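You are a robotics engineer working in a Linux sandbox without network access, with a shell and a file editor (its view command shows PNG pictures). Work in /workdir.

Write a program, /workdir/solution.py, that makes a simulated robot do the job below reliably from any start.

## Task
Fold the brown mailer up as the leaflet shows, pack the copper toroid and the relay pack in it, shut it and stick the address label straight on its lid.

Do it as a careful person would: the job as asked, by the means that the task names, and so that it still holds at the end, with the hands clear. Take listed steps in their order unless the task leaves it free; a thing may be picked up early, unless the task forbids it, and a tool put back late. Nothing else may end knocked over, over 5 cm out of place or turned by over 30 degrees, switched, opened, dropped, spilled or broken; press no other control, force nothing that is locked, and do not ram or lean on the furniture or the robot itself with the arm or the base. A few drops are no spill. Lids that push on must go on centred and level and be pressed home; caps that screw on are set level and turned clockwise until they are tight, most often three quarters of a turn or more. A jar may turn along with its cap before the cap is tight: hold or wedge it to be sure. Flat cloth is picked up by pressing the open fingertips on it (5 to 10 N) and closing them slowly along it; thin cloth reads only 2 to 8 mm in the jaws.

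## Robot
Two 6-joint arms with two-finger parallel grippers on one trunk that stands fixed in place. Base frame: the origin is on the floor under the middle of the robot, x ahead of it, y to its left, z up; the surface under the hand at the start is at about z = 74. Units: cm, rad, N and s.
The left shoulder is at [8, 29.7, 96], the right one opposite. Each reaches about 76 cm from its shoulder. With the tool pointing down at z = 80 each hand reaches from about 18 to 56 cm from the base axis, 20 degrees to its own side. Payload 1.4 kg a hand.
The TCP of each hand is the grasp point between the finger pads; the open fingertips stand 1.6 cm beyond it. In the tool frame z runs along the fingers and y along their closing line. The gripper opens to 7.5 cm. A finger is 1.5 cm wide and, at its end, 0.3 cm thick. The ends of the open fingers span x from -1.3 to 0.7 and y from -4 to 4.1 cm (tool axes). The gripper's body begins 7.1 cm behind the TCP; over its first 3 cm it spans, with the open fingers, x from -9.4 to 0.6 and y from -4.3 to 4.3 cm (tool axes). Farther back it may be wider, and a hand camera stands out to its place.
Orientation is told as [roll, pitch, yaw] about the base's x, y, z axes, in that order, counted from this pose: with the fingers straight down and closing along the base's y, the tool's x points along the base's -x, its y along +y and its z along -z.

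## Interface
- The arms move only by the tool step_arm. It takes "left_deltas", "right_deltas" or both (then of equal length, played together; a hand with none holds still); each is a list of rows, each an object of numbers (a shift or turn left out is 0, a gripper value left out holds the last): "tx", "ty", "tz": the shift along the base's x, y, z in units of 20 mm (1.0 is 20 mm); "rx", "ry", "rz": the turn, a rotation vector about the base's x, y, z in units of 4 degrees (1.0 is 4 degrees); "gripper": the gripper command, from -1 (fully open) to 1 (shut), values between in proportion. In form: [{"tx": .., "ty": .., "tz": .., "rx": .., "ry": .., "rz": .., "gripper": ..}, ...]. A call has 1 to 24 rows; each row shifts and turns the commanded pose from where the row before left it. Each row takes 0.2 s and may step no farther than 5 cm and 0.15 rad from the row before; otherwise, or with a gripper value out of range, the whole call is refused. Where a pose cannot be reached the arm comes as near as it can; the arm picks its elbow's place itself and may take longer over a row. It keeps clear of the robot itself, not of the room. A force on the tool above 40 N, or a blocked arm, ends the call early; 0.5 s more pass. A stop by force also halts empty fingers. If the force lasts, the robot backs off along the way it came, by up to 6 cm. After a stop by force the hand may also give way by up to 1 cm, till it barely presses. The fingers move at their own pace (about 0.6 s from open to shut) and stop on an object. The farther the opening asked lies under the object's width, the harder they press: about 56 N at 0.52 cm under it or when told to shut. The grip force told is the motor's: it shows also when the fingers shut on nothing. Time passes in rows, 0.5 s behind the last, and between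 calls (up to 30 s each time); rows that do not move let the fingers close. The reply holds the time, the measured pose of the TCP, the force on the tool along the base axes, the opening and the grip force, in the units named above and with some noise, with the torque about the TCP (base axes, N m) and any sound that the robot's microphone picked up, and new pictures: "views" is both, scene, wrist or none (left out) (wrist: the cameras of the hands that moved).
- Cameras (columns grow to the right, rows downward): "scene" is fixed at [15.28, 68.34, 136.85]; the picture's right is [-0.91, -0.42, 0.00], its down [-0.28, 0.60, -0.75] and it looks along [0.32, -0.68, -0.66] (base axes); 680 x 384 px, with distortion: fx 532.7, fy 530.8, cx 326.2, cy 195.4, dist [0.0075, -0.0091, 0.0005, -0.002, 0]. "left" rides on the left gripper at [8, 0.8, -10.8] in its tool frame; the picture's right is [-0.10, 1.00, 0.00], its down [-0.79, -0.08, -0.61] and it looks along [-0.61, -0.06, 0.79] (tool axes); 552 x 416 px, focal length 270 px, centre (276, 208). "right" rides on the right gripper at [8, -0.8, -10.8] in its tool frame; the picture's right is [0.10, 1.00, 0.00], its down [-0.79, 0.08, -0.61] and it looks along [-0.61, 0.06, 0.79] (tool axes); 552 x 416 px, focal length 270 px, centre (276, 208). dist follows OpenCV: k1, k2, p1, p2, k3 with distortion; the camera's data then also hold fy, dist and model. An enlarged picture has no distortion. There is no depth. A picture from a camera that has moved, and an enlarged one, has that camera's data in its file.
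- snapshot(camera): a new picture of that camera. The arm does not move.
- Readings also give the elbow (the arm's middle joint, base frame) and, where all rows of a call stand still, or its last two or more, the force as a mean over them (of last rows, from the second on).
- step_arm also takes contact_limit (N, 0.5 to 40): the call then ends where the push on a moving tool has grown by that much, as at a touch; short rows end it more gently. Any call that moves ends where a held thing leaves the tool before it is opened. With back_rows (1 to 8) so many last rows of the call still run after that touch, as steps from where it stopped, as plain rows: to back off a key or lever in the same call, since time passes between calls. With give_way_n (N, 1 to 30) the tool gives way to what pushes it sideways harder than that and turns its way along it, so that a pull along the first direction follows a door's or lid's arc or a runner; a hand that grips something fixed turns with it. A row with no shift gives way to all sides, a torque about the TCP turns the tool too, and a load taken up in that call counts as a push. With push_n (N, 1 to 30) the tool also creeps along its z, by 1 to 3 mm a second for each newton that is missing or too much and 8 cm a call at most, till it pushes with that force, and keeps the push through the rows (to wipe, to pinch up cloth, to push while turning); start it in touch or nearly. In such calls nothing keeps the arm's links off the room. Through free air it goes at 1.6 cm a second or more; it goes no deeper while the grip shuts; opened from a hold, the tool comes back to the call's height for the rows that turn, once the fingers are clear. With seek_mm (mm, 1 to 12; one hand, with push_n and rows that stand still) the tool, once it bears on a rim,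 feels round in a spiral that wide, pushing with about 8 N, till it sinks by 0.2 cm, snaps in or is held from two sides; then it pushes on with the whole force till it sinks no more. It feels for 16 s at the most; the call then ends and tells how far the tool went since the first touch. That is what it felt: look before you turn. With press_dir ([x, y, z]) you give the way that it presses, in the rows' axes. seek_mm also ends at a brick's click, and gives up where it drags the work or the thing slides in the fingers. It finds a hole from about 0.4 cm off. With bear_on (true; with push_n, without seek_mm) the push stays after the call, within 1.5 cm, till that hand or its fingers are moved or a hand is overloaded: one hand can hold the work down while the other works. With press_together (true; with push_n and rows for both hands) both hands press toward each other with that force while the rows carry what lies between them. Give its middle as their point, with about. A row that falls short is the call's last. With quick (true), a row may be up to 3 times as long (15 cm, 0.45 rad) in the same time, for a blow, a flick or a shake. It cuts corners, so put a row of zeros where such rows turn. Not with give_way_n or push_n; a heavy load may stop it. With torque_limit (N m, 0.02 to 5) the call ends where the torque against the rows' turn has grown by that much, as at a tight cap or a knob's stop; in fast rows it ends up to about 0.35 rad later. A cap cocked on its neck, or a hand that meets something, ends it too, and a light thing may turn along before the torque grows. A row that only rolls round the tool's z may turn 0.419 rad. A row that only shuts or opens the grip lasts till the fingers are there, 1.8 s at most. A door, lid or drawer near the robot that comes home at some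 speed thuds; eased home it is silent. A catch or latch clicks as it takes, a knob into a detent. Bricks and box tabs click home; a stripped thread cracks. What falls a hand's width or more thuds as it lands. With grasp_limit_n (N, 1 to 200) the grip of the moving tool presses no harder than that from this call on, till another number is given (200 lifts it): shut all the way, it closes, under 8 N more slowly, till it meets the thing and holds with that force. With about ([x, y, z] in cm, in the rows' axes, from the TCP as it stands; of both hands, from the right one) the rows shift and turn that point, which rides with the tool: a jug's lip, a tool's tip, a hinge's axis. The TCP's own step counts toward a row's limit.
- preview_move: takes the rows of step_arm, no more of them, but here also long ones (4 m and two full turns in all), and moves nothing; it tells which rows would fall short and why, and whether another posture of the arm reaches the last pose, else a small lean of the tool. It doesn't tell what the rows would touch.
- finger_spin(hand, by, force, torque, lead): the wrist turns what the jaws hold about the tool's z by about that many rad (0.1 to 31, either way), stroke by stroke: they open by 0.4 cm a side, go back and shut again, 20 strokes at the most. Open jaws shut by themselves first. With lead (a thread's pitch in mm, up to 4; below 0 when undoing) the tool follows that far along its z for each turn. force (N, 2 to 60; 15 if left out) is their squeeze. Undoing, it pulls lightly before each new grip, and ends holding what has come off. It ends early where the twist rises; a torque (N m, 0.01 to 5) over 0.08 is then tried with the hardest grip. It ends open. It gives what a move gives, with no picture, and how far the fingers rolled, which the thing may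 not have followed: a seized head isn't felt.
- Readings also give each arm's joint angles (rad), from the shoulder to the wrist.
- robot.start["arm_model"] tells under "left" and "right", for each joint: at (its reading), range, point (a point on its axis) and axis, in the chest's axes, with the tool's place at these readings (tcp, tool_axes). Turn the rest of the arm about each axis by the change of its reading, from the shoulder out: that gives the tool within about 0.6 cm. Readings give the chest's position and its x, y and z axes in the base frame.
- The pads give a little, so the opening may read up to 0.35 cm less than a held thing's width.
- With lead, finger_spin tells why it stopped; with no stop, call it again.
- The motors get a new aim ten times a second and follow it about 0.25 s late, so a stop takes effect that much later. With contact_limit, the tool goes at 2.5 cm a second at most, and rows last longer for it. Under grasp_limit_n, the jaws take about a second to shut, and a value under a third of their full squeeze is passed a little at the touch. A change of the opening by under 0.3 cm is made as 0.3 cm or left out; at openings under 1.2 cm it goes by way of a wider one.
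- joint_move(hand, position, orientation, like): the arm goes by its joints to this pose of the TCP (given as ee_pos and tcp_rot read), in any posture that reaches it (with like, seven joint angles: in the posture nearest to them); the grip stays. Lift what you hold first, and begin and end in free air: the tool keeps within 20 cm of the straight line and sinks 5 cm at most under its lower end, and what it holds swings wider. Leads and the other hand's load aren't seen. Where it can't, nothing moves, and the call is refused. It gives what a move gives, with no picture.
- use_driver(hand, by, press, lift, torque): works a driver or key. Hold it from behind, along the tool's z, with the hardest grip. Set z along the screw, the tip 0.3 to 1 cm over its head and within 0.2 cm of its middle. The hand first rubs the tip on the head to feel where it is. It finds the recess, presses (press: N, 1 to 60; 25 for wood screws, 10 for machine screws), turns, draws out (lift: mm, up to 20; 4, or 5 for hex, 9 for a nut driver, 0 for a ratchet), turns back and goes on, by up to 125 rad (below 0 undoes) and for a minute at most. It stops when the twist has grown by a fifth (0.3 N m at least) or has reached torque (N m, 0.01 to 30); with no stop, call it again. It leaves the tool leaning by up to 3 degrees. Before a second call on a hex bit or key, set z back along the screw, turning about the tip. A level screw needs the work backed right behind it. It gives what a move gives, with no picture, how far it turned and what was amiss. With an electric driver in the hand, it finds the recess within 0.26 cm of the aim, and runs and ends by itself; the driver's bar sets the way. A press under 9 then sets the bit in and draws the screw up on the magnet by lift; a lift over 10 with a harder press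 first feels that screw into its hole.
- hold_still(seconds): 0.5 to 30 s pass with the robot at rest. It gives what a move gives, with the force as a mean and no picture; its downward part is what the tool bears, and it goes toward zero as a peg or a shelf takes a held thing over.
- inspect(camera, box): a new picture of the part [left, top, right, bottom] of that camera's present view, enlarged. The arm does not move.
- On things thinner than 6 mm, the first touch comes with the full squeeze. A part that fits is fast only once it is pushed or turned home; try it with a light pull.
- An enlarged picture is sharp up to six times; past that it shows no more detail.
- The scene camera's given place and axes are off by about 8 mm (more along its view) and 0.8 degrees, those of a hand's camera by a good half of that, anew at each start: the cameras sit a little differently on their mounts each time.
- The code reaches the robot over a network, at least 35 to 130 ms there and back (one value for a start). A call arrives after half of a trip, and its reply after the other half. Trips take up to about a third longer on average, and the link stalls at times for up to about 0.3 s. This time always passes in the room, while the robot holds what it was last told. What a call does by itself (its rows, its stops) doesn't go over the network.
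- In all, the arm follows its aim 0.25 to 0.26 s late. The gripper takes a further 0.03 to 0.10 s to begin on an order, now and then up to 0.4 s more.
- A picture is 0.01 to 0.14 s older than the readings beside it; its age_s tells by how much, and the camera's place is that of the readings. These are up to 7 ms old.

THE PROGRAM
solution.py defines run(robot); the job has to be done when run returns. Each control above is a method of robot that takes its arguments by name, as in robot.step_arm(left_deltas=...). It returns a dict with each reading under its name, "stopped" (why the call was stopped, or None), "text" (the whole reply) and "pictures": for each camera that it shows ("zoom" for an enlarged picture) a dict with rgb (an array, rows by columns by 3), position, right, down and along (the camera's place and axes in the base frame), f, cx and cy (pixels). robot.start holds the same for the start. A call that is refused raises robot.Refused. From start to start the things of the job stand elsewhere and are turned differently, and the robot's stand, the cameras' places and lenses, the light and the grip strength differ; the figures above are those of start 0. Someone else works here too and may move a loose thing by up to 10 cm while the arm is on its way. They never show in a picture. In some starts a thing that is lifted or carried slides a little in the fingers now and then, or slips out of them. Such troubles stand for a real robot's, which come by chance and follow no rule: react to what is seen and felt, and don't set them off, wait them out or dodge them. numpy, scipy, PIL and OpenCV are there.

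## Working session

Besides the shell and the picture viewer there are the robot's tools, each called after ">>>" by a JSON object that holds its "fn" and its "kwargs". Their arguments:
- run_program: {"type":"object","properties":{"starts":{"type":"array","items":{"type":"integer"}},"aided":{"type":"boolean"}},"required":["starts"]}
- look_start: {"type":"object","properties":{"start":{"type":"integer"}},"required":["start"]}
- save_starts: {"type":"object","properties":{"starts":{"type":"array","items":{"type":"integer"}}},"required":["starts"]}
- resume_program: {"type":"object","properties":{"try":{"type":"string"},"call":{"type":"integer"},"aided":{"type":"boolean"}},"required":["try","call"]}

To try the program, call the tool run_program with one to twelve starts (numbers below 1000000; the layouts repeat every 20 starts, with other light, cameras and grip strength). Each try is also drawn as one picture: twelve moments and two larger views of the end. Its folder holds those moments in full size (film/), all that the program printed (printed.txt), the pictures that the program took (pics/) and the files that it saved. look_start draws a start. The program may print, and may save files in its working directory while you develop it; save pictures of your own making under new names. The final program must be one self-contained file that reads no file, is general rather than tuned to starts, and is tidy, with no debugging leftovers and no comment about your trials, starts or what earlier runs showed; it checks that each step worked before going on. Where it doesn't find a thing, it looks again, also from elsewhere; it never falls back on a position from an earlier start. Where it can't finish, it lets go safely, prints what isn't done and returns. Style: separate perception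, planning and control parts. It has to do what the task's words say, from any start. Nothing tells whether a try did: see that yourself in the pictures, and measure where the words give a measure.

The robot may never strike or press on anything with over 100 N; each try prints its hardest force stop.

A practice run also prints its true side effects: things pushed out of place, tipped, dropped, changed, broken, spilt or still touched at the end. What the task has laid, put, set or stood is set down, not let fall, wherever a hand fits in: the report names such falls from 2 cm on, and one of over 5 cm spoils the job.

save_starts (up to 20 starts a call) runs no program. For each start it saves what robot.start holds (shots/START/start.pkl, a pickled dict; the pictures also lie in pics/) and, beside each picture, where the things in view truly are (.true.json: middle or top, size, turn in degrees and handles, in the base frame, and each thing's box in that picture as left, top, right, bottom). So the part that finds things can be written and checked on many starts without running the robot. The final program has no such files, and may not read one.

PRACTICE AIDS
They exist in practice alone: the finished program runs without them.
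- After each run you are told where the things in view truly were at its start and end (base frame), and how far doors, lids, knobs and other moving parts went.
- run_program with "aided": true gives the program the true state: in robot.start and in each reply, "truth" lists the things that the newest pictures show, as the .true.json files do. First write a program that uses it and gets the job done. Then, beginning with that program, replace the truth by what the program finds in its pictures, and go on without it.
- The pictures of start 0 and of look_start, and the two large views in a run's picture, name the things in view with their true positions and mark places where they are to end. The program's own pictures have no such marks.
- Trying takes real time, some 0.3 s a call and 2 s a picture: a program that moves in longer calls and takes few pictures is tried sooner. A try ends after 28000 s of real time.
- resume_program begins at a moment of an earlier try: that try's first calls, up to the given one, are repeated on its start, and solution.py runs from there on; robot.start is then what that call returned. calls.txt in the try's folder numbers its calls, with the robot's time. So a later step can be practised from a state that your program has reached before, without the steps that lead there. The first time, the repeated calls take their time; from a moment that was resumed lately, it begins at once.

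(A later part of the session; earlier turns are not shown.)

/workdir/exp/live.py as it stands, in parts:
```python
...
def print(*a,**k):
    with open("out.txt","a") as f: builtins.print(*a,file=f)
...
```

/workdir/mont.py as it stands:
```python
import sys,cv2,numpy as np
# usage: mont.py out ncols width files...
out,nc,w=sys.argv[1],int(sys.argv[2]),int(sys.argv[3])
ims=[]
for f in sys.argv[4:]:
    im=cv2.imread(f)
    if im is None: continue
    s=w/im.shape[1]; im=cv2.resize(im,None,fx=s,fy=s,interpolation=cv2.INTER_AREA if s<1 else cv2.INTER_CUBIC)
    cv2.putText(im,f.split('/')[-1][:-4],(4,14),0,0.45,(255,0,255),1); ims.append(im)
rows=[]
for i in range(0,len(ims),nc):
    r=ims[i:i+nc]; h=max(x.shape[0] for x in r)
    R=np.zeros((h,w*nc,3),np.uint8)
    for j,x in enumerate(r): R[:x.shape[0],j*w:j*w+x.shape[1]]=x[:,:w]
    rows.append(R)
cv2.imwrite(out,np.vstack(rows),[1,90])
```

```bash
cd /workdir && cat src/35_strokes.py src/37_places.py
```

```text
# ---------------------------------------------------------------- planning: strokes, in the mailer's frame

OPEN = 7.5
CREASE_MOMENT = 0.7  # N cm, for each cm of crease
PRESS = 20.0  # N: with which a hand holds the blank down
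FACE_SLOPE = rad(8)  # of the fingers' outer faces


class Step:
    """One row's aim for one hand: the tool's pose, the opening, and a force to push with at a point of the tool."""

    def __init__(self, target, width=None, force=None, at=(0, 0, TIP)):
        self.target, self.width, self.force, self.at = target, width, force, at

    def within(self, frame):
        return Step(frame @ self.target, self.width, None if self.force is None else frame[:3, :3] @ self.force, self.at)


def raised(tool, height):
    return pose(height * Z) @ tool


class Edge:
    """A spot on the outer edge of a panel that lies on the table, and the arc on which it rises."""

    def __init__(self, name, spot):
        _, point, self.axis, _ = PANELS[name]
        self.name, self.out = name, np.cross(Z, self.axis)
        self.moment = CREASE_MOMENT * np.ptp(PANELS[name][3] @ self.axis)
        self.length = (vec(*spot, 0) - point) @ self.out
        self.hinge = vec(*spot, CARD / 2) - self.length * self.out

    def direction(self, angle):
        return self.out * math.cos(angle) + Z * math.sin(angle)


class Pinch:
    """Raises a flat panel with one hand: one open finger stands on its parent, the other is shut on its edge,
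    and the hand rolls over the standing finger."""

    FIRST_ROLL, WIDTH = rad(8), 4.5
    # From try to try: degrees by which the standing finger is lower, the gap left at the edge, and the press (N).
    TRIES = ((0, 0.45, 19), (0.6, 0.65, 21), (-0.6, 0.55, 21), (1.2, 0.5, 19), (-1.2, 0.7, 20))
    SQUEEZE = dict(grasp_limit_n=20)

    def __init__(self, edge, hand, side, slant, roll):
        self.edge, self.hand, self.roll = edge, hand, rad(roll)
        upright = aimed(Z + side * math.tan(rad(slant)), side)
        outer, self.middle = np.sign(upright[:, 1] @ edge.out) * Y, vec(0.45 * np.sign(slant), 0, TIP)
        self.catching, self.standing = self.middle + 3.73 * outer, self.middle - 3.8 * outer
        self.axes = rot(-edge.axis * (CARD + 0.03) / OPEN) @ upright
        rolling = self.rolling(self.start(), np.linspace(0, self.roll, 3), 25)
        self.stroke = [Step(raised(self.start(), 2.5), OPEN)] + rolling + [Step(raised(rolling[-1].target, 3), OPEN)]

    def start(self, angle=0.0, attempt=0):
        """The tool's pose before its fingers shut on a panel that stands at this angle."""
        tilt, gap, _ = self.TRIES[attempt % len(self.TRIES)]
        spot = self.edge.hinge * [1, 1, 0] + self.edge.out * (self.edge.length * math.cos(angle) + gap + 0.3 * (angle > 0))
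        level = placed(self.axes, spot, self.catching)
        if angle > 0:
            return turn_about(apply(level, self.standing), self.edge.axis * 0.3 * self.edge.length * math.sin(angle) / OPEN) @ level
        return turn_about(apply(level, self.middle), self.edge.axis * rad(tilt)) @ level

    def rolling(self, start, rolls, press):
        return [Step(turn_about(apply(start, self.standing), self.edge.axis * roll) @ start, self.WIDTH, -Z * press, self.standing)
                for roll in rolls]

    def fits(self, room, frame, angles):
        return (apply(frame @ self.start(), self.catching)[0] > room.things["table"].edge + 0.6
                and room.allows(self.hand, [step.within(frame) for step in self.stroke], standing_card(frame, [angles], family(self.edge.name))))


class Press:
    """Holds the mailer down with the shut fingertips."""

    def __init__(self, axes, point, force=PRESS, width=0.0, touched=()):
        lowest = tip_corner(axes, -Z) * [1, abs(axes[2, 1]) > 0.05, 1]
        self.tool, self.force, self.width, self.touched = placed(axes, point, lowest), -Z * force, width, touched
        self.approach = raised(self.tool, 2)

    def taking(self):
        return [Step(raised(self.tool, 1))] + touch_down(self.tool, -self.force[2])

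    def loosening(self):
        return []

    def leaving(self):
        return [Step(self.tool, force=-Z * press) for press in (5, 0)] + [Step(raised(self.tool, z)) for z in (0.5, 1.5, 3)]


def leaning_axes(side, near, out, back, turn):
    """Tool axes that lean by so many degrees toward two directions, the camera being turned from the second toward the first."""
    return aimed(Z + side * math.tan(rad(out)) + near * math.tan(rad(back)), near * math.cos(rad(turn)) + side * math.sin(rad(turn)))


def presses(hand, points, frame, height=CARD, force=PRESS, touched=()):
    """Ways for one hand to press on one of these points, the more upright ones first."""
    side = frame[:3, :3].T @ Y * -SIDES[hand]
    near = frame[:3, :3].T @ -X
    leans = [(15, 15), (25, 0), (25, 25), (5, 30), (25, -15), (38, 0), (35, 25), (15, 40), (38, -20), (48, 0), (45, 30),
             (54, 0), (54, 25)]
    axes = [leaning_axes(side, near, *lean, turn) for lean in leans for turn in (45, 0, 90)]
    return [Press(a, vec(*point, height), force, 0.0, touched) for point in points for a in axes]


class Grip:
    """Holds the mailer by the faces of a panel."""

    width = 5.0

    def __init__(self, tool, touched, first, force=5, reach_in=5.0):
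        """`first` is the pose in which the panel is taken."""
        self.tool, self.touched, self.first, self.force, self.reach_in = tool, touched, first, -Z * force, reach_in
        self.approach = self.first @ pose(-reach_in * Z)

    def taking(self):
        return ([Step(blend(self.approach, self.first, share)) for share in (0.2, 0.5, 0.76, 1, 1)]
                + [Step(self.first, 0)] * 4 + self.setting())

    def setting(self):
        return [Step(blend(self.first, self.tool, share), force=self.force) for share in np.linspace(0.2, 1, 5)]

    def loosening(self):
        return [Step(self.tool, 0, self.force * 0.3)] + [Step(self.tool, self.width)] * 2

    def leaving(self):
        return [Step(self.tool @ pose(-Z * self.reach_in * k)) for k in (0.2, 0.6, 1)]


class FrontGrip(Grip):
    """Holds the mailer by its front wall, and sets that wall upright."""

    def __init__(self, hand, angles, along, slant, height=2.8, width=5.0):
        side, self.hand, self.width, self.wall = SIDES[hand] * X, hand, width, angles["front"]
        flat = placed(aimed(-Y + side * math.tan(rad(slant)), side), vec(0, -HALF_WIDTH - height, CARD / 2) + along * side, (0, 0, TIP))
        upright, first = (panel_poses({"front": wall})["front"] @ flat for wall in (rad(89), self.wall))
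        super().__init__(upright, ("front",), first, 9, np.interp(slant, [38, 57], [5, 6.5]))

    def lifting(self, tilts):
        """Steps that tilt the mailer about its back edge by so many degrees."""
        return [Step(tilted(rad(tilt)) @ self.tool) for tilt in tilts]

    def rocking(self, tilts):
        """Steps that tilt the mailer about its edge on this hand's side by so many degrees."""
        s = SIDES[self.hand]
        return [Step(turn_about(s * HALF_LENGTH * X, s * rad(tilt) * Y) @ self.tool) for tilt in tilts]


def front_grips(hand, angles):
    return [FrontGrip(hand, angles, along, slant) for slant in (28, 38) for along in (4.4, 3.2)]


class Fold:
    """Folds a raised panel right over with the flat of the shut fingers while the other hand holds the blank."""

    DEPTH = 1.8

    def __init__(self, edge, hand, side, slant, lean, anchors):
        """The fingers slant to one side, and lean outward, by so many degrees."""
        self.edge, self.hand, self.anchors, self.hold = edge, hand, anchors, None
        self.axes = aimed(Z + edge.out * math.tan(rad(lean)) + side * math.tan(rad(slant)), side)
        self.face = rad(90 - lean) + FACE_SLOPE
        self.corner = tip_corner(self.axes, -edge.out - Z)
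        self.stroke = [Step(self.tool(rad(angle), depth, beyond))
                       for angle, depth, beyond in ((25, 1.4, 1), (65, 1.6, 0), (110, self.DEPTH, 0), (155, self.DEPTH, 0))]

    def tool(self, angle, depth=0.0, beyond=0.0):
        """The tool's pose with the panel's edge lying on the finger, `depth` above its tip."""
        edge = self.edge
        tip = (edge.hinge + edge.length * edge.direction(angle) - depth * edge.direction(max(angle, self.face))
               - CARD / 2 * edge.direction(angle + math.pi / 2))
        return placed(self.axes, tip + beyond * edge.out, self.corner)

    def fits(self, room, frame, angles):
        """Whether both hands have room with the mailer in this frame; chooses the holding hand's pose."""
        holder, name = OTHER[self.hand], self.edge.name
        if not room.allows(self.hand, [step.within(frame) for step in self.stroke], standing_card(frame, [angles], family(name))):
            return False
        swept = [{name: angle} for angle in rad([45, 70, 90, 110, 135, 160])]
        self.hold = choose_hold(room, holder, frame, presses(holder, self.anchors, frame), self.stroke, swept)
        return self.hold is not None


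class Together:
    """Strokes of several kinds that must all have room; of each kind the first that has is chosen."""

    def __init__(self, *kinds):
        self.kinds, self.chosen = kinds, []

    def fits(self, room, frame, angles):
        found = (fitting(room, frame, ways, angles) for ways in self.kinds)
        self.chosen = list(itertools.takewhile(bool, found))
        return len(self.chosen) == len(self.kinds)


def pinches(hands):
    """The ways to raise the flat front wall, the preferred ones first."""
    return [Pinch(Edge("front", (along * SIDES[hand], -10.2)), hand, SIDES[hand] * X, slant, roll)
            for roll in (30, 25) for hand in hands for slant in (0, 8, 15) for along in (3.5, 7)]


def front_folds():
    """The ways to fold the raised front wall over."""
    return [Fold(Edge("front", (along * s, -10.2)), hand, s * X, slant, lean, [(-2 * s, 2.6), (-4 * s, 2.6)])
            for lean in (0, -10) for slant in (12, 22, 30) for along in (5.5, 7.5) for hand, s in SIDES.items()]


def touch_down(tool, press, at=(0, 0, TIP)):
    """Steps that bring the fingertips down on a spot and press."""
    return [Step(raised(tool, z)) for z in (0.5, 0.15)] + [Step(tool, force=-Z * press * k, at=at) for k in (0.3, 0.65, 1, 1)]
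# ---------------------------------------------------------------- planning: where the mailer should lie

BEST_PLACE = level(37.5, 0, rad(-92))


def fitting(room, frame, ways, angles):
    """The first of these ways to work on the mailer for which there is room when it lies in this frame, or None."""
    return next((way for way in ways if way.fits(room, frame, angles)), None)


def mailer_room(room, frames, angles):
    """For each frame, how far the mailer stays from the things around it, from the robot, and from toppling off the table."""
    shape = mailer_points(angles)
    shape = shape[np.unique(np.rint(shape / 2.2), axis=0, return_index=True)[1]]
    shape = np.vstack([shape[::3], Model(np.eye(4), angles).points[::3]])
    gaps = []
    for part in np.array_split(np.asarray(frames), len(frames) // 1000 + 1):
        points = shape @ np.swapaxes(part[:, :3, :3], 1, 2) + part[:, None, :3, 3]
        limits = [thing.distance(points) for thing in room.things.values()] + [points[..., 0] - 10.5]
        limits.append(np.where(shape[:, 2] > 1.2, room.BEAM.distance(points), np.inf))
        gaps.append(np.minimum(np.min(limits, (0, 2)), part[:, 0, 3] + 3.5 * part[:, 0, 1] - room.things["table"].edge - 5))
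    return np.concatenate(gaps)


def awkwardness(frame, wanted):
    shift = np.abs(frame[:2, 3] - wanted[:2, 3])
    return shift @ [1, 0.12] + 0.3 * deg(abs(wrap(yaw_of(frame) - yaw_of(wanted))))


def best_frame(room, wanted, angles, suits):
    """The frame nearest to the wanted one in which the mailer has room and which suits the next job, also if it is
    missed a little; or None."""
    frames = sorted((level(wanted[0, 3] + x, y, yaw_of(wanted) + rad(turn)) for x in np.arange(-9, 7.6, 1.5)
                     for y in wanted[1, 3] + np.arange(-21, 22, 3) for turn in (0, -4, 4, -9, 9, -16, 16, -25, 25, -35, 35)),
                    key=lambda frame: awkwardness(frame, wanted))
    front = 11.5 if angles["front"] < rad(55) else 6
    frames = [frame for frame, spare in zip(frames, mailer_room(room, frames, angles))
              if spare > 0.7 and min(apply(frame, vec(u, -front, 0))[0] for u in (-4, 4)) > room.things["table"].edge]
    fallback = None
    for frame in filter(suits, frames[:200]):
        if all(suits(frame @ level(0, 0.6 * way, rad(2 * way), 0)) for way in (-1, 1)):
            return frame
        fallback = frame if fallback is None else fallback
    return fallback


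def frames_between(start, goal):
    count = max(1, math.ceil(max(np.array(gap(start, goal)) / [1.2, rad(4)])))
    return [blend(start, goal, share) for share in np.linspace(0, 1, count + 1)]


def plan_slide(room, start, goal, angles):
    """Frames, closely spaced, through which the mailer can slide from one to another."""
    direct = frames_between(start, goal)
    spare = mailer_room(room, direct, angles)
    if spare.min() > min(spare[0], spare[-1], 1.5) - 0.25:
        return direct
    axes = np.arange(16, 54, 1.5), np.arange(-26, 27, 2.0), rad(np.arange(0, 360, 10))
    states = np.stack(np.meshgrid(*axes, indexing="ij"), -1)
    index = np.arange(states.size // 3).reshape(states.shape[:3])
    frames = np.array([level(*state) for state in states.reshape(-1, 3)])
    toll = 1 + 12 * np.maximum(0, 2 - mailer_room(room, frames, angles)) ** 2
    toll[np.r_[index[[0, -1]].ravel(), index[:, [0, -1]].ravel()]] = 1e6
    links = [(index.ravel(), np.roll(index, step, (0, 1, 2)).ravel(), np.linalg.norm(np.multiply(step, [1.5, 2, 2.6])))
             for step in itertools.product((-1, 0, 1), repeat=3) if any(step)]
    first, second, costs = (np.concatenate(parts) for parts in zip(*[(a, b, length * (toll[a] + toll[b])) for a, b, length in links]))
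    nearest = lambda frame: np.argmin(np.linalg.norm(frames[:, :2] - frame[:2], axis=(1, 2)) + 1e-5 * toll
                                      + 20 * np.linalg.norm(frames[:, :2, 0] - frame[:2, 0], axis=1))
    before = dijkstra(csr_matrix((costs, (first, second))), indices=nearest(goal), return_predecessors=True)[1]
    nodes = [nearest(start)]
    while before[nodes[-1]] >= 0:
        nodes.append(before[nodes[-1]])
    corners = [start] + list(frames[nodes[1:-1]]) + [goal]
    spare, path, here = mailer_room(room, corners, angles), [start], 0
    while here < len(corners) - 1:
        there = next((k for k in range(len(corners) - 1, here + 1, -1)
                      if mailer_room(room, frames_between(corners[here], corners[k]), angles).min()
                      > min(spare[here:k + 1].min(), 1.5) - 0.25), here + 1)
        path, here = path + frames_between(corners[here], corners[there])[1:], there
    return path


class Slide:
    """Slides the mailer along as much of a path as both hands can, with their shut fingertips pressed on the card."""

    PRESS, DRAG = 7.0, 0.27  # N; and the share of that which it takes to move the card
    SPOTS = [(side * u, v) for side in (-1, 1) for u, v in
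             ((17.8, 0), (11.6, 0), (6.5, -2.5), (6.5, 2.5), (6, -7.4), (6, 7.4), (5.5, 12.4), (5.5, 16.6), (3.5, 21.3))]
    LEANS = ((6, 0), (14, 6), (10, -12), (24, 8), (10, 20), (22, 22), (34, 12))  # toward the hand's side, and toward the robot

    def __init__(self, room, path, angles):
        shut, path = angles["lid"] > rad(80), path[:20]
        spots = np.array([(u, 0, HEIGHT + CARD) for u in (-6.3, 6.3)] if shut else
                         [(*spot, CARD) for spot in self.SPOTS if lies_flat(spot, angles)])
        card = None if shut else standing_card(path[0], [angles])
        tracks = np.stack([apply(frame, spots) for frame in path], 1)
        merit = lambda a, b, count: count + 0.08 * min(np.linalg.norm(spots[a.spot] - spots[b.spot]), 24) - 0.06 * (a.lean + b.lean)
        pairs = [(a, b) for a, b in itertools.product(*[self.ways(room, hand, tracks, card) for hand in HANDS])
                 if np.linalg.norm(spots[a.spot] - spots[b.spot]) > 10]
        best, bound = (-np.inf, None, 0), lambda pair: merit(*pair, min(way.count for way in pair))
        for a, b in sorted(pairs, key=bound, reverse=True)[:150]:
            if bound((a, b)) <= best[0]:
                break
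            count = min(a.count, b.count)
            count = np.sum(np.minimum.accumulate(clearance(a.centres[:count], b.centres[:count], a.radii)) > ARM_GAP + 1.5)
            if count > 1 and merit(a, b, count) > best[0]:
                best = (merit(a, b, count), (a, b), count)
        if best[1] is None:
            raise Trouble("no room to slide the mailer")
        self.path = path[:best[2]]
        self.tools = {hand: way.tools[:best[2]] for hand, way in zip(HANDS, best[1])}

    def ways(self, room, hand, tracks, card):
        """For each spot's track, the poses of a hand that follow it farthest."""
        side = -SIDES[hand] * Y
        leans = [(lean, turn) for lean in self.LEANS for turn in (45, 0, 90)]
        tools = np.array([Press(leaning_axes(side, -X, *lean, turn), np.zeros(3)).tool for lean, turn in leans])
        tools = tools[None, :, None] + np.pad(tracks[:, None, :, :, None], [(0, 0)] * 3 + [(0, 1), (3, 0)])
        postures = room.postures(hand, tools)
        spare = np.minimum(room.leeway(hand, postures), room.body_leeway(hand, postures) - 1.5 - room.caution)
        spare = np.minimum(spare, tracks[:, None, :, 0] - room.things["table"].edge - 1)
        spare[..., 0] = np.minimum(spare[..., 0], room.leeway(hand, room.postures(hand, raised(tools[:, :, 0], 3)), card))
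        spare[..., 1:][np.abs(np.diff(postures.q, axis=2)).max(-1) > 1] = 0
        counts = np.sum(np.minimum.accumulate(spare, 2) > 1.2, 2)
        slants = np.array([math.hypot(*lean) for lean, _ in leans])
        return [types.SimpleNamespace(spot=spot, count=counts[spot, k], lean=slants[k], tools=tools[spot, k],
                                      centres=postures.centres[spot, k], radii=postures.radii)
                for spot in range(len(tracks)) for k in np.argsort(0.06 * slants - counts[spot], kind="stable")[:8] if counts[spot, k] > 1]


class Carry:
    """Slides the mailer along as much of a path as a hand can that grips its front wall."""

    def __init__(self, room, path, angles):
        card, self.path = standing_card(path[0], [angles], ("front",)), []
        for grip, hand in [(grip, hand) for hand in HANDS for grip in front_grips(hand, angles) + [FrontGrip(hand, angles, 2.4, 17)]]:
            if not room.allows(hand, [Step(path[0] @ tool, grip.width) for tool in (grip.approach, grip.first)], card):
                continue
            postures = room.postures(hand, np.array(path)[:, None] @ np.array([grip.approach, grip.tool]), grip.width)
            count = np.sum(np.minimum.accumulate(room.leeway(hand, postures).min(1)) > 0.8 + room.caution)
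            if count > len(self.path):
                self.hand, self.grip, self.path = hand, grip, path[:count]


def vantage(room, hand, target, bearings, elevations, distances, card):
    """The first pose with room for the hand from which its camera sees a point clear of the fingers; failing that, the roomiest."""
    lens = vec(8, 0, -10.8)
    tools = [placed(aimed(side * math.cos(rad(up + 16)) + Z * math.sin(rad(up + 16)), side),
                    target + distance * (side * math.cos(rad(up)) + Z * math.sin(rad(up))), lens)
             for side in map(heading, bearings) for distance in distances for up in elevations]
    spare = room.leeway(hand, room.postures(hand, tools, OPEN), card)
    return tools[np.argmax(np.minimum(spare, 1.5))]


def vantages(room, box, angles):
    """Poses from which both hands see the whole mailer."""
    points = apply(box, mailer_points(angles))
    middle = (points.min(0) + points.max(0)) / 2 * [1, 1, 0] + Z * (TABLE_Z + 4)
    for turn in (0, 15, 30):
        tools = {hand: vantage(room, hand, middle, -side * rad(np.array([125, 110, 140, 95, 75]) - turn), (42, 36, 48), (38, 34), points)
                 for hand, side in SIDES.items()}
        left, right = (room.postures(hand, tools[hand]) for hand in HANDS)
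        if clearance(left.centres, right.centres, left.radii) > ARM_GAP + 2:
            return tools
    return {hand: rest_pose(hand, 100) for hand in HANDS}


def survey_poses(shift):
    """Poses of both hands that between them show the whole table."""
    for x, y, z, turn, lean in ((25, 27, 101, -20, 0), (25, 27, 101, 22, 0), (38, 24, 99, -5, 28)):
        yield {hand: pose((x + shift, -side * (y - shift), z - shift / 2), rot(Z * rad(-side * turn)) @ rot(-Y * rad(lean)) @ TOOL_DOWN) for hand, side in SIDES.items()}


def calibration_poses(room, hand, middle):
    """Varied poses from which a hand sees the flat blank."""
    side = SIDES[hand]
    tools = [pose(middle + [x, side * y, z], rot(Z * rad(side * turn)) @ rot(Y * rad(pitch)) @ rot(X * rad(side * roll)) @ TOOL_DOWN)
             for x, y, z, turn, pitch, roll in ((5, -10, 14, 0, 0, 0), (3, -4, 10, 50, -25, 0), (0, 0, 10, -20, -25, 20),
                                                (0, -4, 9, 30, 0, -25), (3, -9, 8, 80, -10, 0), (3, 0, 8, 0, -20, 0))]
    return [tool for tool, spare in zip(tools, room.leeway(hand, room.postures(hand, tools, OPEN))) if spare > 1]
```

```bash
cd /workdir && cat src/45_watching.py && sed -n '/def fit_label/,/^def \|^class /p' src/21_survey.py
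```

```text
# ---------------------------------------------------------------- control: looking

ITEMS = (RELAY, TOROID)


class Watcher:
    """Takes the cameras to where they are needed, and keeps track of where things are."""

    def __init__(self, rig):
        self.rig, self.belief, self.room, self.arms = rig, rig.belief, rig.room, rig.arms
        self.scene = Picture(rig.robot.start["pictures"]["scene"], "scene")
        self.places, self.label, self.locked = {}, None, set()

    @property
    def table(self):
        return self.room.things["table"]

    def note_item(self, item, frame):
        self.places[item], self.room.things[item.name] = frame, item.block(frame)

    def forget_item(self, item):
        self.places.pop(item, None)
        self.room.things.pop(item.name, None)

    def note_label(self, frame):
        self.label, self.room.things["feeder"] = frame, feeder_block(frame)

    def pictures(self, *hands):
        for hand in hands:
            self.belief.hand_moved(hand)
        return [self.rig.picture(hand) for hand in hands]

    def close_up(self, source, points):
        """An enlarged picture of the part of a camera's view that holds these points, or None if they are outside it."""
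        view = self.scene if source == "scene" else self.rig.wrap_picture(self.rig.robot.start["pictures"][source], source)
        self.belief.place_camera(view)
        pixels = view.project(points)
        half = view.size / 2 * np.clip((np.ptp(pixels, axis=0) / view.size).max(), 0.17, 1)
        middle = (pixels.min(0) + pixels.max(0)) / 2
        if np.any(np.abs(middle - view.size / 2) > view.size / 2):
            return None
        middle = np.clip(middle, half, view.size - half)
        return self.rig.picture(source, np.r_[middle - half, middle + half])

    def tour(self, shift):
        """Pictures of the whole table from both hands."""
        pictures = []
        for poses in survey_poses(shift):
            self.rig.travel(dict.fromkeys(HANDS, 0), **poses)
            pictures += self.pictures(*HANDS)
        return pictures

    def on_table(self, point):
        return self.table.edge < point[0] < 80 and abs(point[1]) < 55

    def find_mounts(self):
        """Learns where each camera sits on its hand from the fingertips, as two close-ups with different grounds show them."""
        seen = {hand: [] for hand in HANDS}
        for poses in itertools.chain(survey_poses(4), survey_poses(0), [{hand: rest_pose(hand) for hand in HANDS}]):
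            self.rig.travel(dict.fromkeys(seen, OPEN), **poses)
            for hand in list(seen):
                arm = self.arms[hand]
                mount = find_fingertips(self.rig.picture(hand, [156, 115, 396, 245]), arm.mount) if arm.opening > OPEN - 0.1 else None
                if mount is not None and any(gap(mount, other)[0] < 0.12 for other in seen[hand]):
                    arm.mount = mount
                    del seen[hand]
                elif mount is not None:
                    seen[hand].append(mount)
            if not seen:
                break

    def survey(self):
        """Finds the flat blank, the table's bounds, the items and the label."""
        for shift in (0, 4, 2, 6):
            self.belief.forget()
            self.room.things.clear()
            seen = self.tour(shift)
            pictures = [self.rig.picture("scene")] + seen
            if not fit_blank(self.belief, pictures):
                continue
            self.room.things["table"] = Table(seen, self.belief.box)
            label, frames = find_label(seen, self.table.edge), [item.find(pictures, self.on_table) for item in ITEMS]
            if any(frame is None for frame in frames + [label]) or out_of_place(self.belief, seen, self.table):
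                continue
            self.note_label(label)
            for item, frame in zip(ITEMS, frames):
                self.note_item(item, frame)
            self.table.clear(np.min([thing.distance(TABLE_GRID) for thing in self.room.without("table").things.values()], 0) < 3)
            return
        raise Trouble("the things of the job were not all found")

    def calibrate(self):
        """Learns the arms' errors from varied views of the flat blank."""
        middle = np.clip(self.belief.box[:3, 3], [34, -8, TABLE_Z], [42, 8, TABLE_Z])
        for hand in HANDS:
            for tool in calibration_poses(self.room, hand, middle):
                self.visit(hand, tool)
                self.look(hand)

    def look(self, *hands):
        """Refines the mailer's pose from where these hands are."""
        pictures, before = self.pictures(*hands), self.belief.copy()
        fit_mailer(self.belief, pictures)
        if out_of_place(self.belief, pictures, self.table):
            self.belief.take_over(before)
            raise Trouble("the mailer is not where it was")

    def overview(self):
        """Pictures of the whole mailer: from both hands, and from the scene camera if it has it in view."""
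        self.rig.travel(dict.fromkeys(HANDS, 0), **vantages(self.room, self.belief.box, self.belief.angles))
        points = apply(self.belief.box, mailer_points(self.belief.angles))
        scene = self.close_up("scene", np.vstack([points + 5 * way for way in (X, -X, Y, -Y, Z)]))
        return self.pictures(*HANDS) + ([] if scene is None else [scene])

    def observe(self, hinges=()):
        """Measures the mailer anew, when these of its hinges may have come to any angle."""
        free = [name for name in HINGES if name not in self.locked]
        self.belief.loosen([self.belief.hinge(name) for name in free], rad(1.5))
        self.belief.nudged(0.15, 0.7)
        pictures, before = self.overview(), self.belief.copy()
        reassess(self.belief, pictures, [name for name in free if name in hinges], self.table)
        flat = all(angle < rad(30) for angle in before.angles.values())
        for search in ([], free, free):
            if not out_of_place(self.belief, pictures[:2], self.table):
                break
            self.belief.take_over(before)
            self.belief.nudged(1, 4)
            if flat and search and (frame := find_blank(pictures := self.tour(0))) is not None:
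                self.belief.put(frame, 2, 6)
            relocate(self.belief, pictures[:2])
            pictures = self.overview()
            reassess(self.belief, pictures, [name for name in free if name in hinges or name in search], self.table)
        if out_of_place(self.belief, pictures[:2], self.table):
            raise Trouble("the mailer was not found again")
        for item, place in list(self.places.items()):
            frame = item.find(pictures, lambda point: np.linalg.norm(point - place[:3, 3]) < 13)
            if frame is not None and gap(frame, place)[0] > 2:
                self.note_item(item, frame)

    def sight_item(self, item, hand):
        """Whether a hand's camera shows an item near its noted place; notes the new one."""
        place = self.places[item][:3, 3]
        frame = item.find(self.pictures(hand), lambda point: np.linalg.norm(point - place) < 13)
        if frame is not None:
            self.note_item(item, frame)
        return frame is not None

    def search_item(self, item):
        """Looks all over the table for an item."""
        self.forget_item(item)
        for shift in (0, 4):
            frame = item.find(self.tour(shift) + [self.rig.picture("scene")], self.on_table)
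            if frame is not None:
                return self.note_item(item, frame)
        raise Trouble(f"the {item.name} was not found")

    def vantage(self, hand, frame, bearings, elevations, distances):
        """A pose from which a hand sees a frame's origin; the bearings count from its x."""
        card = apply(self.belief.box, mailer_points(self.belief.angles))
        return vantage(self.room, hand, frame[:3, 3], yaw_of(frame) + rad(np.array(bearings)), elevations, distances, card)

    def visit(self, hand, tool):
        self.rig.travel({hand: 0}, **{hand: tool, OTHER[hand]: rest_pose(OTHER[hand])})

    def over_lid(self, hand):
        return self.vantage(hand, self.belief.box @ LABEL_PLACE, 90 - SIDES[hand] * vec(90, 105, 75, 120, 140), (50, 42, 58), (26, 30))

    def visit_any(self, vantage):
        """Takes the hand that has the more room for it to its vantage; returns that hand."""
        tools = {hand: vantage(hand) for hand in HANDS}
        hand = max(HANDS, key=lambda hand: min(1.4, self.room.leeway(hand, self.room.postures(hand, tools[hand], OPEN))))
        self.visit(hand, tools[hand])
        return hand

    def contents(self):
        """The items that are seen to lie in the open mailer."""
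        hand = self.visit_any(lambda hand: self.vantage(hand, self.belief.box, SIDES[hand] * vec(20, 0, 40, 60, 90) - 90, (72, 66, 60), (30, 27)))
        picture, = self.pictures(hand)
        return [item for item in ITEMS if item.lies_in(picture, self.belief.box)]

    def label_on_lid(self):
        hand = self.visit_any(self.over_lid)
        self.look(hand)
        label = self.sight_label(hand, self.belief.box @ LABEL_PLACE)
        if label is None:
            raise Trouble("the label is not on the lid")
        return label

    def sight_label(self, hand, frame, ranging=False, least=0.6):
        """The label's pose as a hand's camera shows it near a frame, or None if less than a share of its outline is seen."""
        picture = self.close_up(hand, apply(frame, 2 * LABEL_HALF * np.array([X, -X, Y, -Y])))
        found, share = (None, 0) if picture is None else fit_label(picture, frame, ranging)
        return found if share > least else None

    def find_label_again(self):
        """Measures the label on its feeder from nearby; if it is not there, looks all over the table."""
        for shift in (None, 0, 4):
            label = self.label if shift is None else find_label(self.tour(shift), self.table.edge)
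            if label is not None:
                self.note_label(label)
                self.visit("right", self.vantage("right", label, (-90, -65, -115, -40, -140, 0, 180), (55, 65, 45), (25, 29)))
                label = self.sight_label("right", label)
                if label is not None:
                    return self.note_label(label)
        raise Trouble("the label was not found")
def fit_label(picture, frame, ranging=False):
    """Shifts and turns the label's pose within its plane, and if ranging along the line of sight, until its edges lie on
    steps from white to a darker ground; returns the pose and the share of its outline that does."""
    sight = frame[:3, 3] - picture.pose[:3, 3]
    image = np.log(white_paper(picture, np.linalg.norm(sight)))
    image[own_gripper(picture)] = np.nan
    sides = [(sign * out * LABEL_HALF + share * along * LABEL_HALF, sign * out) for out, along in ((X, Y), (Y, X))
             for sign in (-1, 1) for share in np.linspace(-0.9, 0.9, int(5 * LABEL_HALF @ along))]
    points, outward = map(np.array, zip(*sides))
    moved = lambda state: pose(sight * state[3]) @ frame @ level(*state[:3], 0)

    def steps(state, apart):
        inner, outer = sample(image, picture.project(apply(moved(state), [points - apart * outward, points + apart * outward])), np.nan)
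        return np.clip(np.nan_to_num(inner - outer), -0.5, 0.5)

    def score(state, apart):
        return sum(steps(state, apart * share).mean() for share in (0.35, 0.7, 1))

    state = np.zeros(4)
    for apart in (1.6, 0.8, 0.4, 0.2, 0.1, 0.05):
        ranges = (0, -1, 1) if ranging and apart < 0.5 else (0,)
        moves = [np.array(move) * [1, 1, 0.25, 0.2] * apart / 3 for move in itertools.product(*[(0, -1, 1)] * 3, ranges)]
        for _ in range(8):
            move = max(moves, key=lambda move: score(state + move, apart))
            state = state + move
            if not move.any():
                break
    return moved(state), np.mean(steps(state, 0.25) > 0.2)


class Table:
```

```bash
cd /workdir && for s in 133 126 125 121; do echo == $s; grep -v "^  look\|^   \[" runs/137_start$s/out.txt | cut -c1-230 | tail -12; done; ls runs/137_start133 runs/137_start133/film | head -70
```

```text
== 133
  survey[26] box [ 27.9  -6.5 -87.5] err [ 0.8 -0.2 -0.5] 
   edge 21.0 label [ 44.  -32.5 -72. ] [('relay pack', array([50.9,  7.9, 81.7])), ('copper toroid', array([37. , 21.3,  0. ]))]
  label right [ 44.05 -32.39  81.6  -76.77] [43.1, -32.5, 81.6] -77.0 0
  label right [ 43.62 -32.53  81.6  -76.54] [43.1, -32.5, 81.6] -77.0 0
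  open[61] tip [-0.01 -1.66  0.23] rot [-0.  0. -0.] w 2.60 f [-0. -3.  3.] m [ 0.11 -0.04  0.13] L [43.1, -32.5, 81.6] -77.0 0 [81.5, 81.6] F [48.6, -31.2, 77.7] -77.0
  shut[64] tip [-0.01 -1.71  0.05] rot [-1.  0. -0.] w 0.00 f [-1. -5.  6.] m [-0.05 -0.24 -0.02] L [43.1, -32.5, 81.9] -77.0 0 [81.5, 82.3] F [48.6, -31.2, 77.7] -77.0
  turny+5[66] tip [-0.06 -1.72  0.08] rot [-0.  2.  1.] w 0.00 f [-3. -3.  5.] m [-0.11 -0.66 -0.09] L [43.1, -32.5, 81.9] -77.0 0 [81.5, 82.3] F [48.6, -31.2, 77.7] -77.0
  turny+10[68] tip [-0.06 -1.73  0.05] rot [1. 4. 2.] w 0.05 f [-2. -3.  4.] m [-0.14 -1.    0.23] L [43.1, -32.5, 81.9] -77.0 0 [81.5, 82.3] F [48.6, -31.2, 77.7] -77.0
  turny+15[70] tip [-0.19 -1.71  0.3 ] rot [-0. 15.  0.] w 0.00 f [-2. -1.  4.] m [ 0.01 -0.12 -0.02] L [43.0, -32.5, 82.1] -80.0 16 [81.1, 83.1] F [48.6, -31.2, 77.7] -77.0
RELEASED
  up[72] tip [-0.38 -3.15  2.69] rot [1. 1. 1.] w 0.00 f [ 2.  2. -6.] m [0.13 0.09 0.04] L [41.5, -32.7, 83.8] -79.0 24 [82.6, 84.9] F [48.6, -31.2, 77.7] -77.0
== 126
  File "solution.py", line 2289, in go
    self.play({hand: self.line(self.arms[hand].goal, target, speed, width=width, force=force)
    ~~~~~~~~~^^^^^^^^^^^^^^^^^^^^^^^^^^^^^^^^^^^^^^^^^^^^^^^^^^^^^^^^^^^^^^^^^^^^^^^^^^^^^^^^
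               + [Step(target, width, force)] * rest for hand, target in targets.items()})
               ^^^^^^^^^^^^^^^^^^^^^^^^^^^^^^^^^^^^^^^^^^^^^^^^^^^^^^^^^^^^^^^^^^^^^^^^^^^
  File "solution.py", line 2265, in play
    courses = {hand: self.arms[hand].course(path) for hand, path in steps.items()}
                     ~~~~~~~~~~~~~~~~~~~~~~^^^^^^
  File "solution.py", line 2194, in course
    raise Trouble(f"out of the {self.hand} arm's reach")
<run_path>.Trouble: out of the right arm's reach

== 125
  turnz+12[61] tip [-0.1  -1.68  0.44] rot [ 1.  2. 12.] w 0.06 f [-3.  1.  4.] m [-0.13  0.33 -0.37] L [47.5, -33.1, 81.9] -98.0 0 [81.5, 82.3] F [53.2, -33.9, 77.7] -98.0
  turnz+16[63] tip [-0.15 -1.7   0.46] rot [ 0.  2. 16.] w 0.12 f [-3.  2. -8.] m [ 0.11  0.33 -0.34] L [47.5, -33.1, 81.9] -98.0 0 [81.5, 82.3] F [53.2, -33.9, 77.7] -98.0
  turnz-4[65] tip [ 0.01 -1.68  0.46] rot [ 0. -1. -3.] w 0.03 f [ 3. -3. -3.] m [ 0.09 -0.1   0.39] L [47.5, -33.1, 81.9] -98.0 0 [81.5, 82.3] F [53.2, -33.9, 77.7] -98.0
  turnz-8[67] tip [ 0.02 -1.73  0.49] rot [-0. -2. -7.] w 0.06 f [ 2. -1. -5.] m [ 0.08 -0.33  0.25] L [47.5, -33.1, 81.9] -98.0 0 [81.5, 82.3] F [53.2, -33.9, 77.7] -98.0
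  turnz-12[69] tip [ 0.06 -1.76  0.52] rot [ -0.  -3. -11.] w 0.09 f [ 3. -2. -5.] m [ 0.08 -0.33  0.42] L [47.5, -33.1, 81.9] -98.0 0 [81.5, 82.3] F [53.2, -33.9, 77.7] -98.0
  turnz-16[71] tip [ 0.07 -1.79  0.55] rot [ -0.  -3. -15.] w 0.12 f [ 3. -3. -3.] m [ 0.08 -0.35  0.51] L [47.5, -33.1, 81.9] -98.0 0 [81.5, 82.4] F [53.2, -33.9, 77.7] -98.0
  zero[73] tip [-0.02 -1.67  0.46] rot [ 1. -0.  0.] w 0.03 f [-3.  3.  5.] m [-0.15 -0.09 -0.28] L [47.5, -33.1, 81.9] -98.0 0 [81.5, 82.3] F [53.2, -33.9, 77.7] -98.0
  turny+5[75] tip [-0.04 -1.65  0.45] rot [0. 3. 1.] w 0.06 f [-2.  2. -8.] m [ 0.14 -0.47  0.1 ] L [47.5, -33.1, 81.9] -98.0 0 [81.5, 82.3] F [53.2, -33.9, 77.7] -98.0
  turny+10[77] tip [-0.06 -1.63  0.46] rot [0. 8. 1.] w 0.17 f [-3.  3. -9.] m [ 0.08 -0.62  0.03] L [47.5, -33.1, 81.9] -98.0 0 [81.5, 82.3] F [53.2, -33.9, 77.7] -98.0
  turny+15[79] tip [-0.07 -1.71  0.53] rot [ 1. 14.  0.] w 0.00 f [-1.  1. -4.] m [-0.12 -0.12 -0.02] L [47.4, -33.1, 82.1] -100.0 20 [80.8, 83.4] F [53.1, -33.9, 77.7] -98.0
RELEASED
  up[81] tip [ 0.21 -3.08  2.2 ] rot [-0.  1. -1.] w 0.00 f [ 2.  3. -8.] m [0.1  0.17 0.07] L [45.9, -33.3, 82.9] -101.0 28 [81.6, 84.2] F [53.1, -33.9, 77.7] -98.0
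== 121
  goz+3.0[68] tip [-0.33 -1.99  0.14] rot [-6.  1. -2.] w 0.05 f [ -1.  -0. -16.] m [-0.02 -0.3   0.27] L [35.7, -48.4, 82.0] -91.0 0 [81.5, 82.5] F [41.4, -48.5, 77.7] -91.0
  zero[70] tip [-0.37 -1.95 -0.14] rot [-0.  1. -0.] w 0.03 f [ -4. -16.  11.] m [-0.08 -0.16  0.  ] L [35.7, -48.4, 81.9] -91.0 0 [81.5, 82.3] F [41.4, -48.5, 77.7] -91.0
  turnz+4[72] tip [-0.53 -1.86 -0.15] rot [-0.  2.  4.] w 0.03 f [ -7. -14.   7.] m [-0.05 -0.3  -0.28] L [35.8, -48.4, 81.9] -91.0 0 [81.5, 82.3] F [41.4, -48.5, 77.7] -91.0
  turnz+8[74] tip [-0.5  -1.91 -0.1 ] rot [-1.  3.  7.] w 0.03 f [ -7. -10.   8.] m [-0.09 -0.15 -0.32] L [35.8, -48.4, 81.9] -91.0 0 [81.5, 82.3] F [41.4, -48.5, 77.7] -91.0
  turnz+12[76] tip [-0.51 -1.95 -0.07] rot [-1.  5. 10.] w 0.03 f [-6. -9.  6.] m [-0.1   0.05 -0.27] L [35.8, -48.4, 81.9] -91.0 0 [81.5, 82.3] F [41.4, -48.5, 77.7] -91.0
  turnz+16[78] tip [-0.42 -2.1  -0.05] rot [-2.  6. 13.] w 0.03 f [-6. -8.  6.] m [-0.11  0.1  -0.44] L [35.8, -48.4, 82.0] -91.0 0 [81.5, 82.4] F [41.4, -48.5, 77.7] -91.0
  turnz-4[80] tip [-0.27 -1.72 -0.25] rot [ 0. -1. -3.] w 0.03 f [  4. -12.   0.] m [-0.04 -0.26  0.4 ] L [35.8, -48.4, 81.9] -91.0 0 [81.5, 82.3] F [41.4, -48.5, 77.7] -91.0
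  turnz-8[82] tip [-0.18 -1.68 -0.27] rot [ 0. -2. -7.] w 0.05 f [  2. -13.   6.] m [-0.05 -0.28  0.39] L [35.8, -48.4, 81.9] -92.0 0 [81.5, 82.3] F [41.4, -48.5, 77.7] -91.0
  turnz-12[84] tip [-0.27 -1.53 -0.31] rot [ -0.  -2. -11.] w 0.06 f [  1. -10.   4.] m [-0.07 -0.42  0.26] L [35.9, -48.2, 81.9] -92.0 0 [81.5, 82.3] F [41.5, -48.5, 77.7] -92.0
  turnz-16[86] tip [-0.21 -1.51 -0.32] rot [ -0.  -3. -15.] w 0.10 f [  2. -10.   4.] m [-0.06 -0.45  0.55] L [35.9, -48.2, 81.9] -92.0 0 [81.5, 82.3] F [41.5, -48.5, 77.7] -92.0
  zero[88] tip [-0.47 -1.38 -0.26] rot [-1.  1.  0.] w 0.03 f [-6. -7.  1.] m [-0.03 -0.26 -0.19] L [35.9, -48.2, 81.9] -92.0 0 [81.5, 82.4] F [41.5, -48.5, 77.7] -92.0
  up[90] tip [-0.75 -3.52 -0.09] rot [-5.  1. -1.] w 0.05 f [  3.   8. -16.] m [-0.06  0.06  0.02] L [33.9, -47.9, 82.0] -94.0 0 [81.5, 82.5] F [39.5, -48.3, 77.7] -94.0
runs/137_start133:
calls.txt
film
film.png
k026_survey.pkl
k028_look.pkl
k030_look.pkl
k032_look.pkl
k034_look.pkl
k036_look.pkl
k038_look.pkl
k040_look.pkl
k042_look.pkl
k044_look.pkl
k046_look.pkl
k048_look.pkl
k050_label.pkl
k055_label.pkl
log.txt
out.txt
pics
printed.txt
s026_survey_left.jpg
s026_survey_right.jpg
s026_survey_scene.jpg
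s028_look_left.jpg
s030_look_left.jpg
s032_look_left.jpg
s034_look_left.jpg
s036_look_left.jpg
s038_look_right.jpg
s040_look_right.jpg
s042_look_right.jpg
s044_look_right.jpg
s046_look_right.jpg
s048_look_right.jpg
s050_label_right.jpg
s055_label_right.jpg
solution.py
z061_open.jpg
z064_shut.jpg
z066_turny+5.jpg
z068_turny+10.jpg
z070_turny+15.jpg
z072_up.jpg

runs/137_start133/film:
00_0s.png
01_13s.png
02_19s.png
03_32s.png
04_41s.png
05_48s.png
06_63s.png
07_70s.png
08_87s.png
09_98s.png
10_103s.png
11_110s.png
```

```bash
cd /workdir && python3 mont.py v/a.jpg 3 520 runs/137_start133/z061_open.jpg runs/137_start133/z064_shut.jpg runs/137_start133/z070_turny+15.jpg runs/137_start133/z072_up.jpg runs/137_start125/z079*.jpg runs/137_start125/z081_up.jpg && python3 -c "
from PIL import Image
im=Image.open('runs/137_start133/film.png');print(im.size)"; cat runs/137_start133/printed.txt | tail -20 | cut -c1-400
```

```text
(1280, 1000)
```

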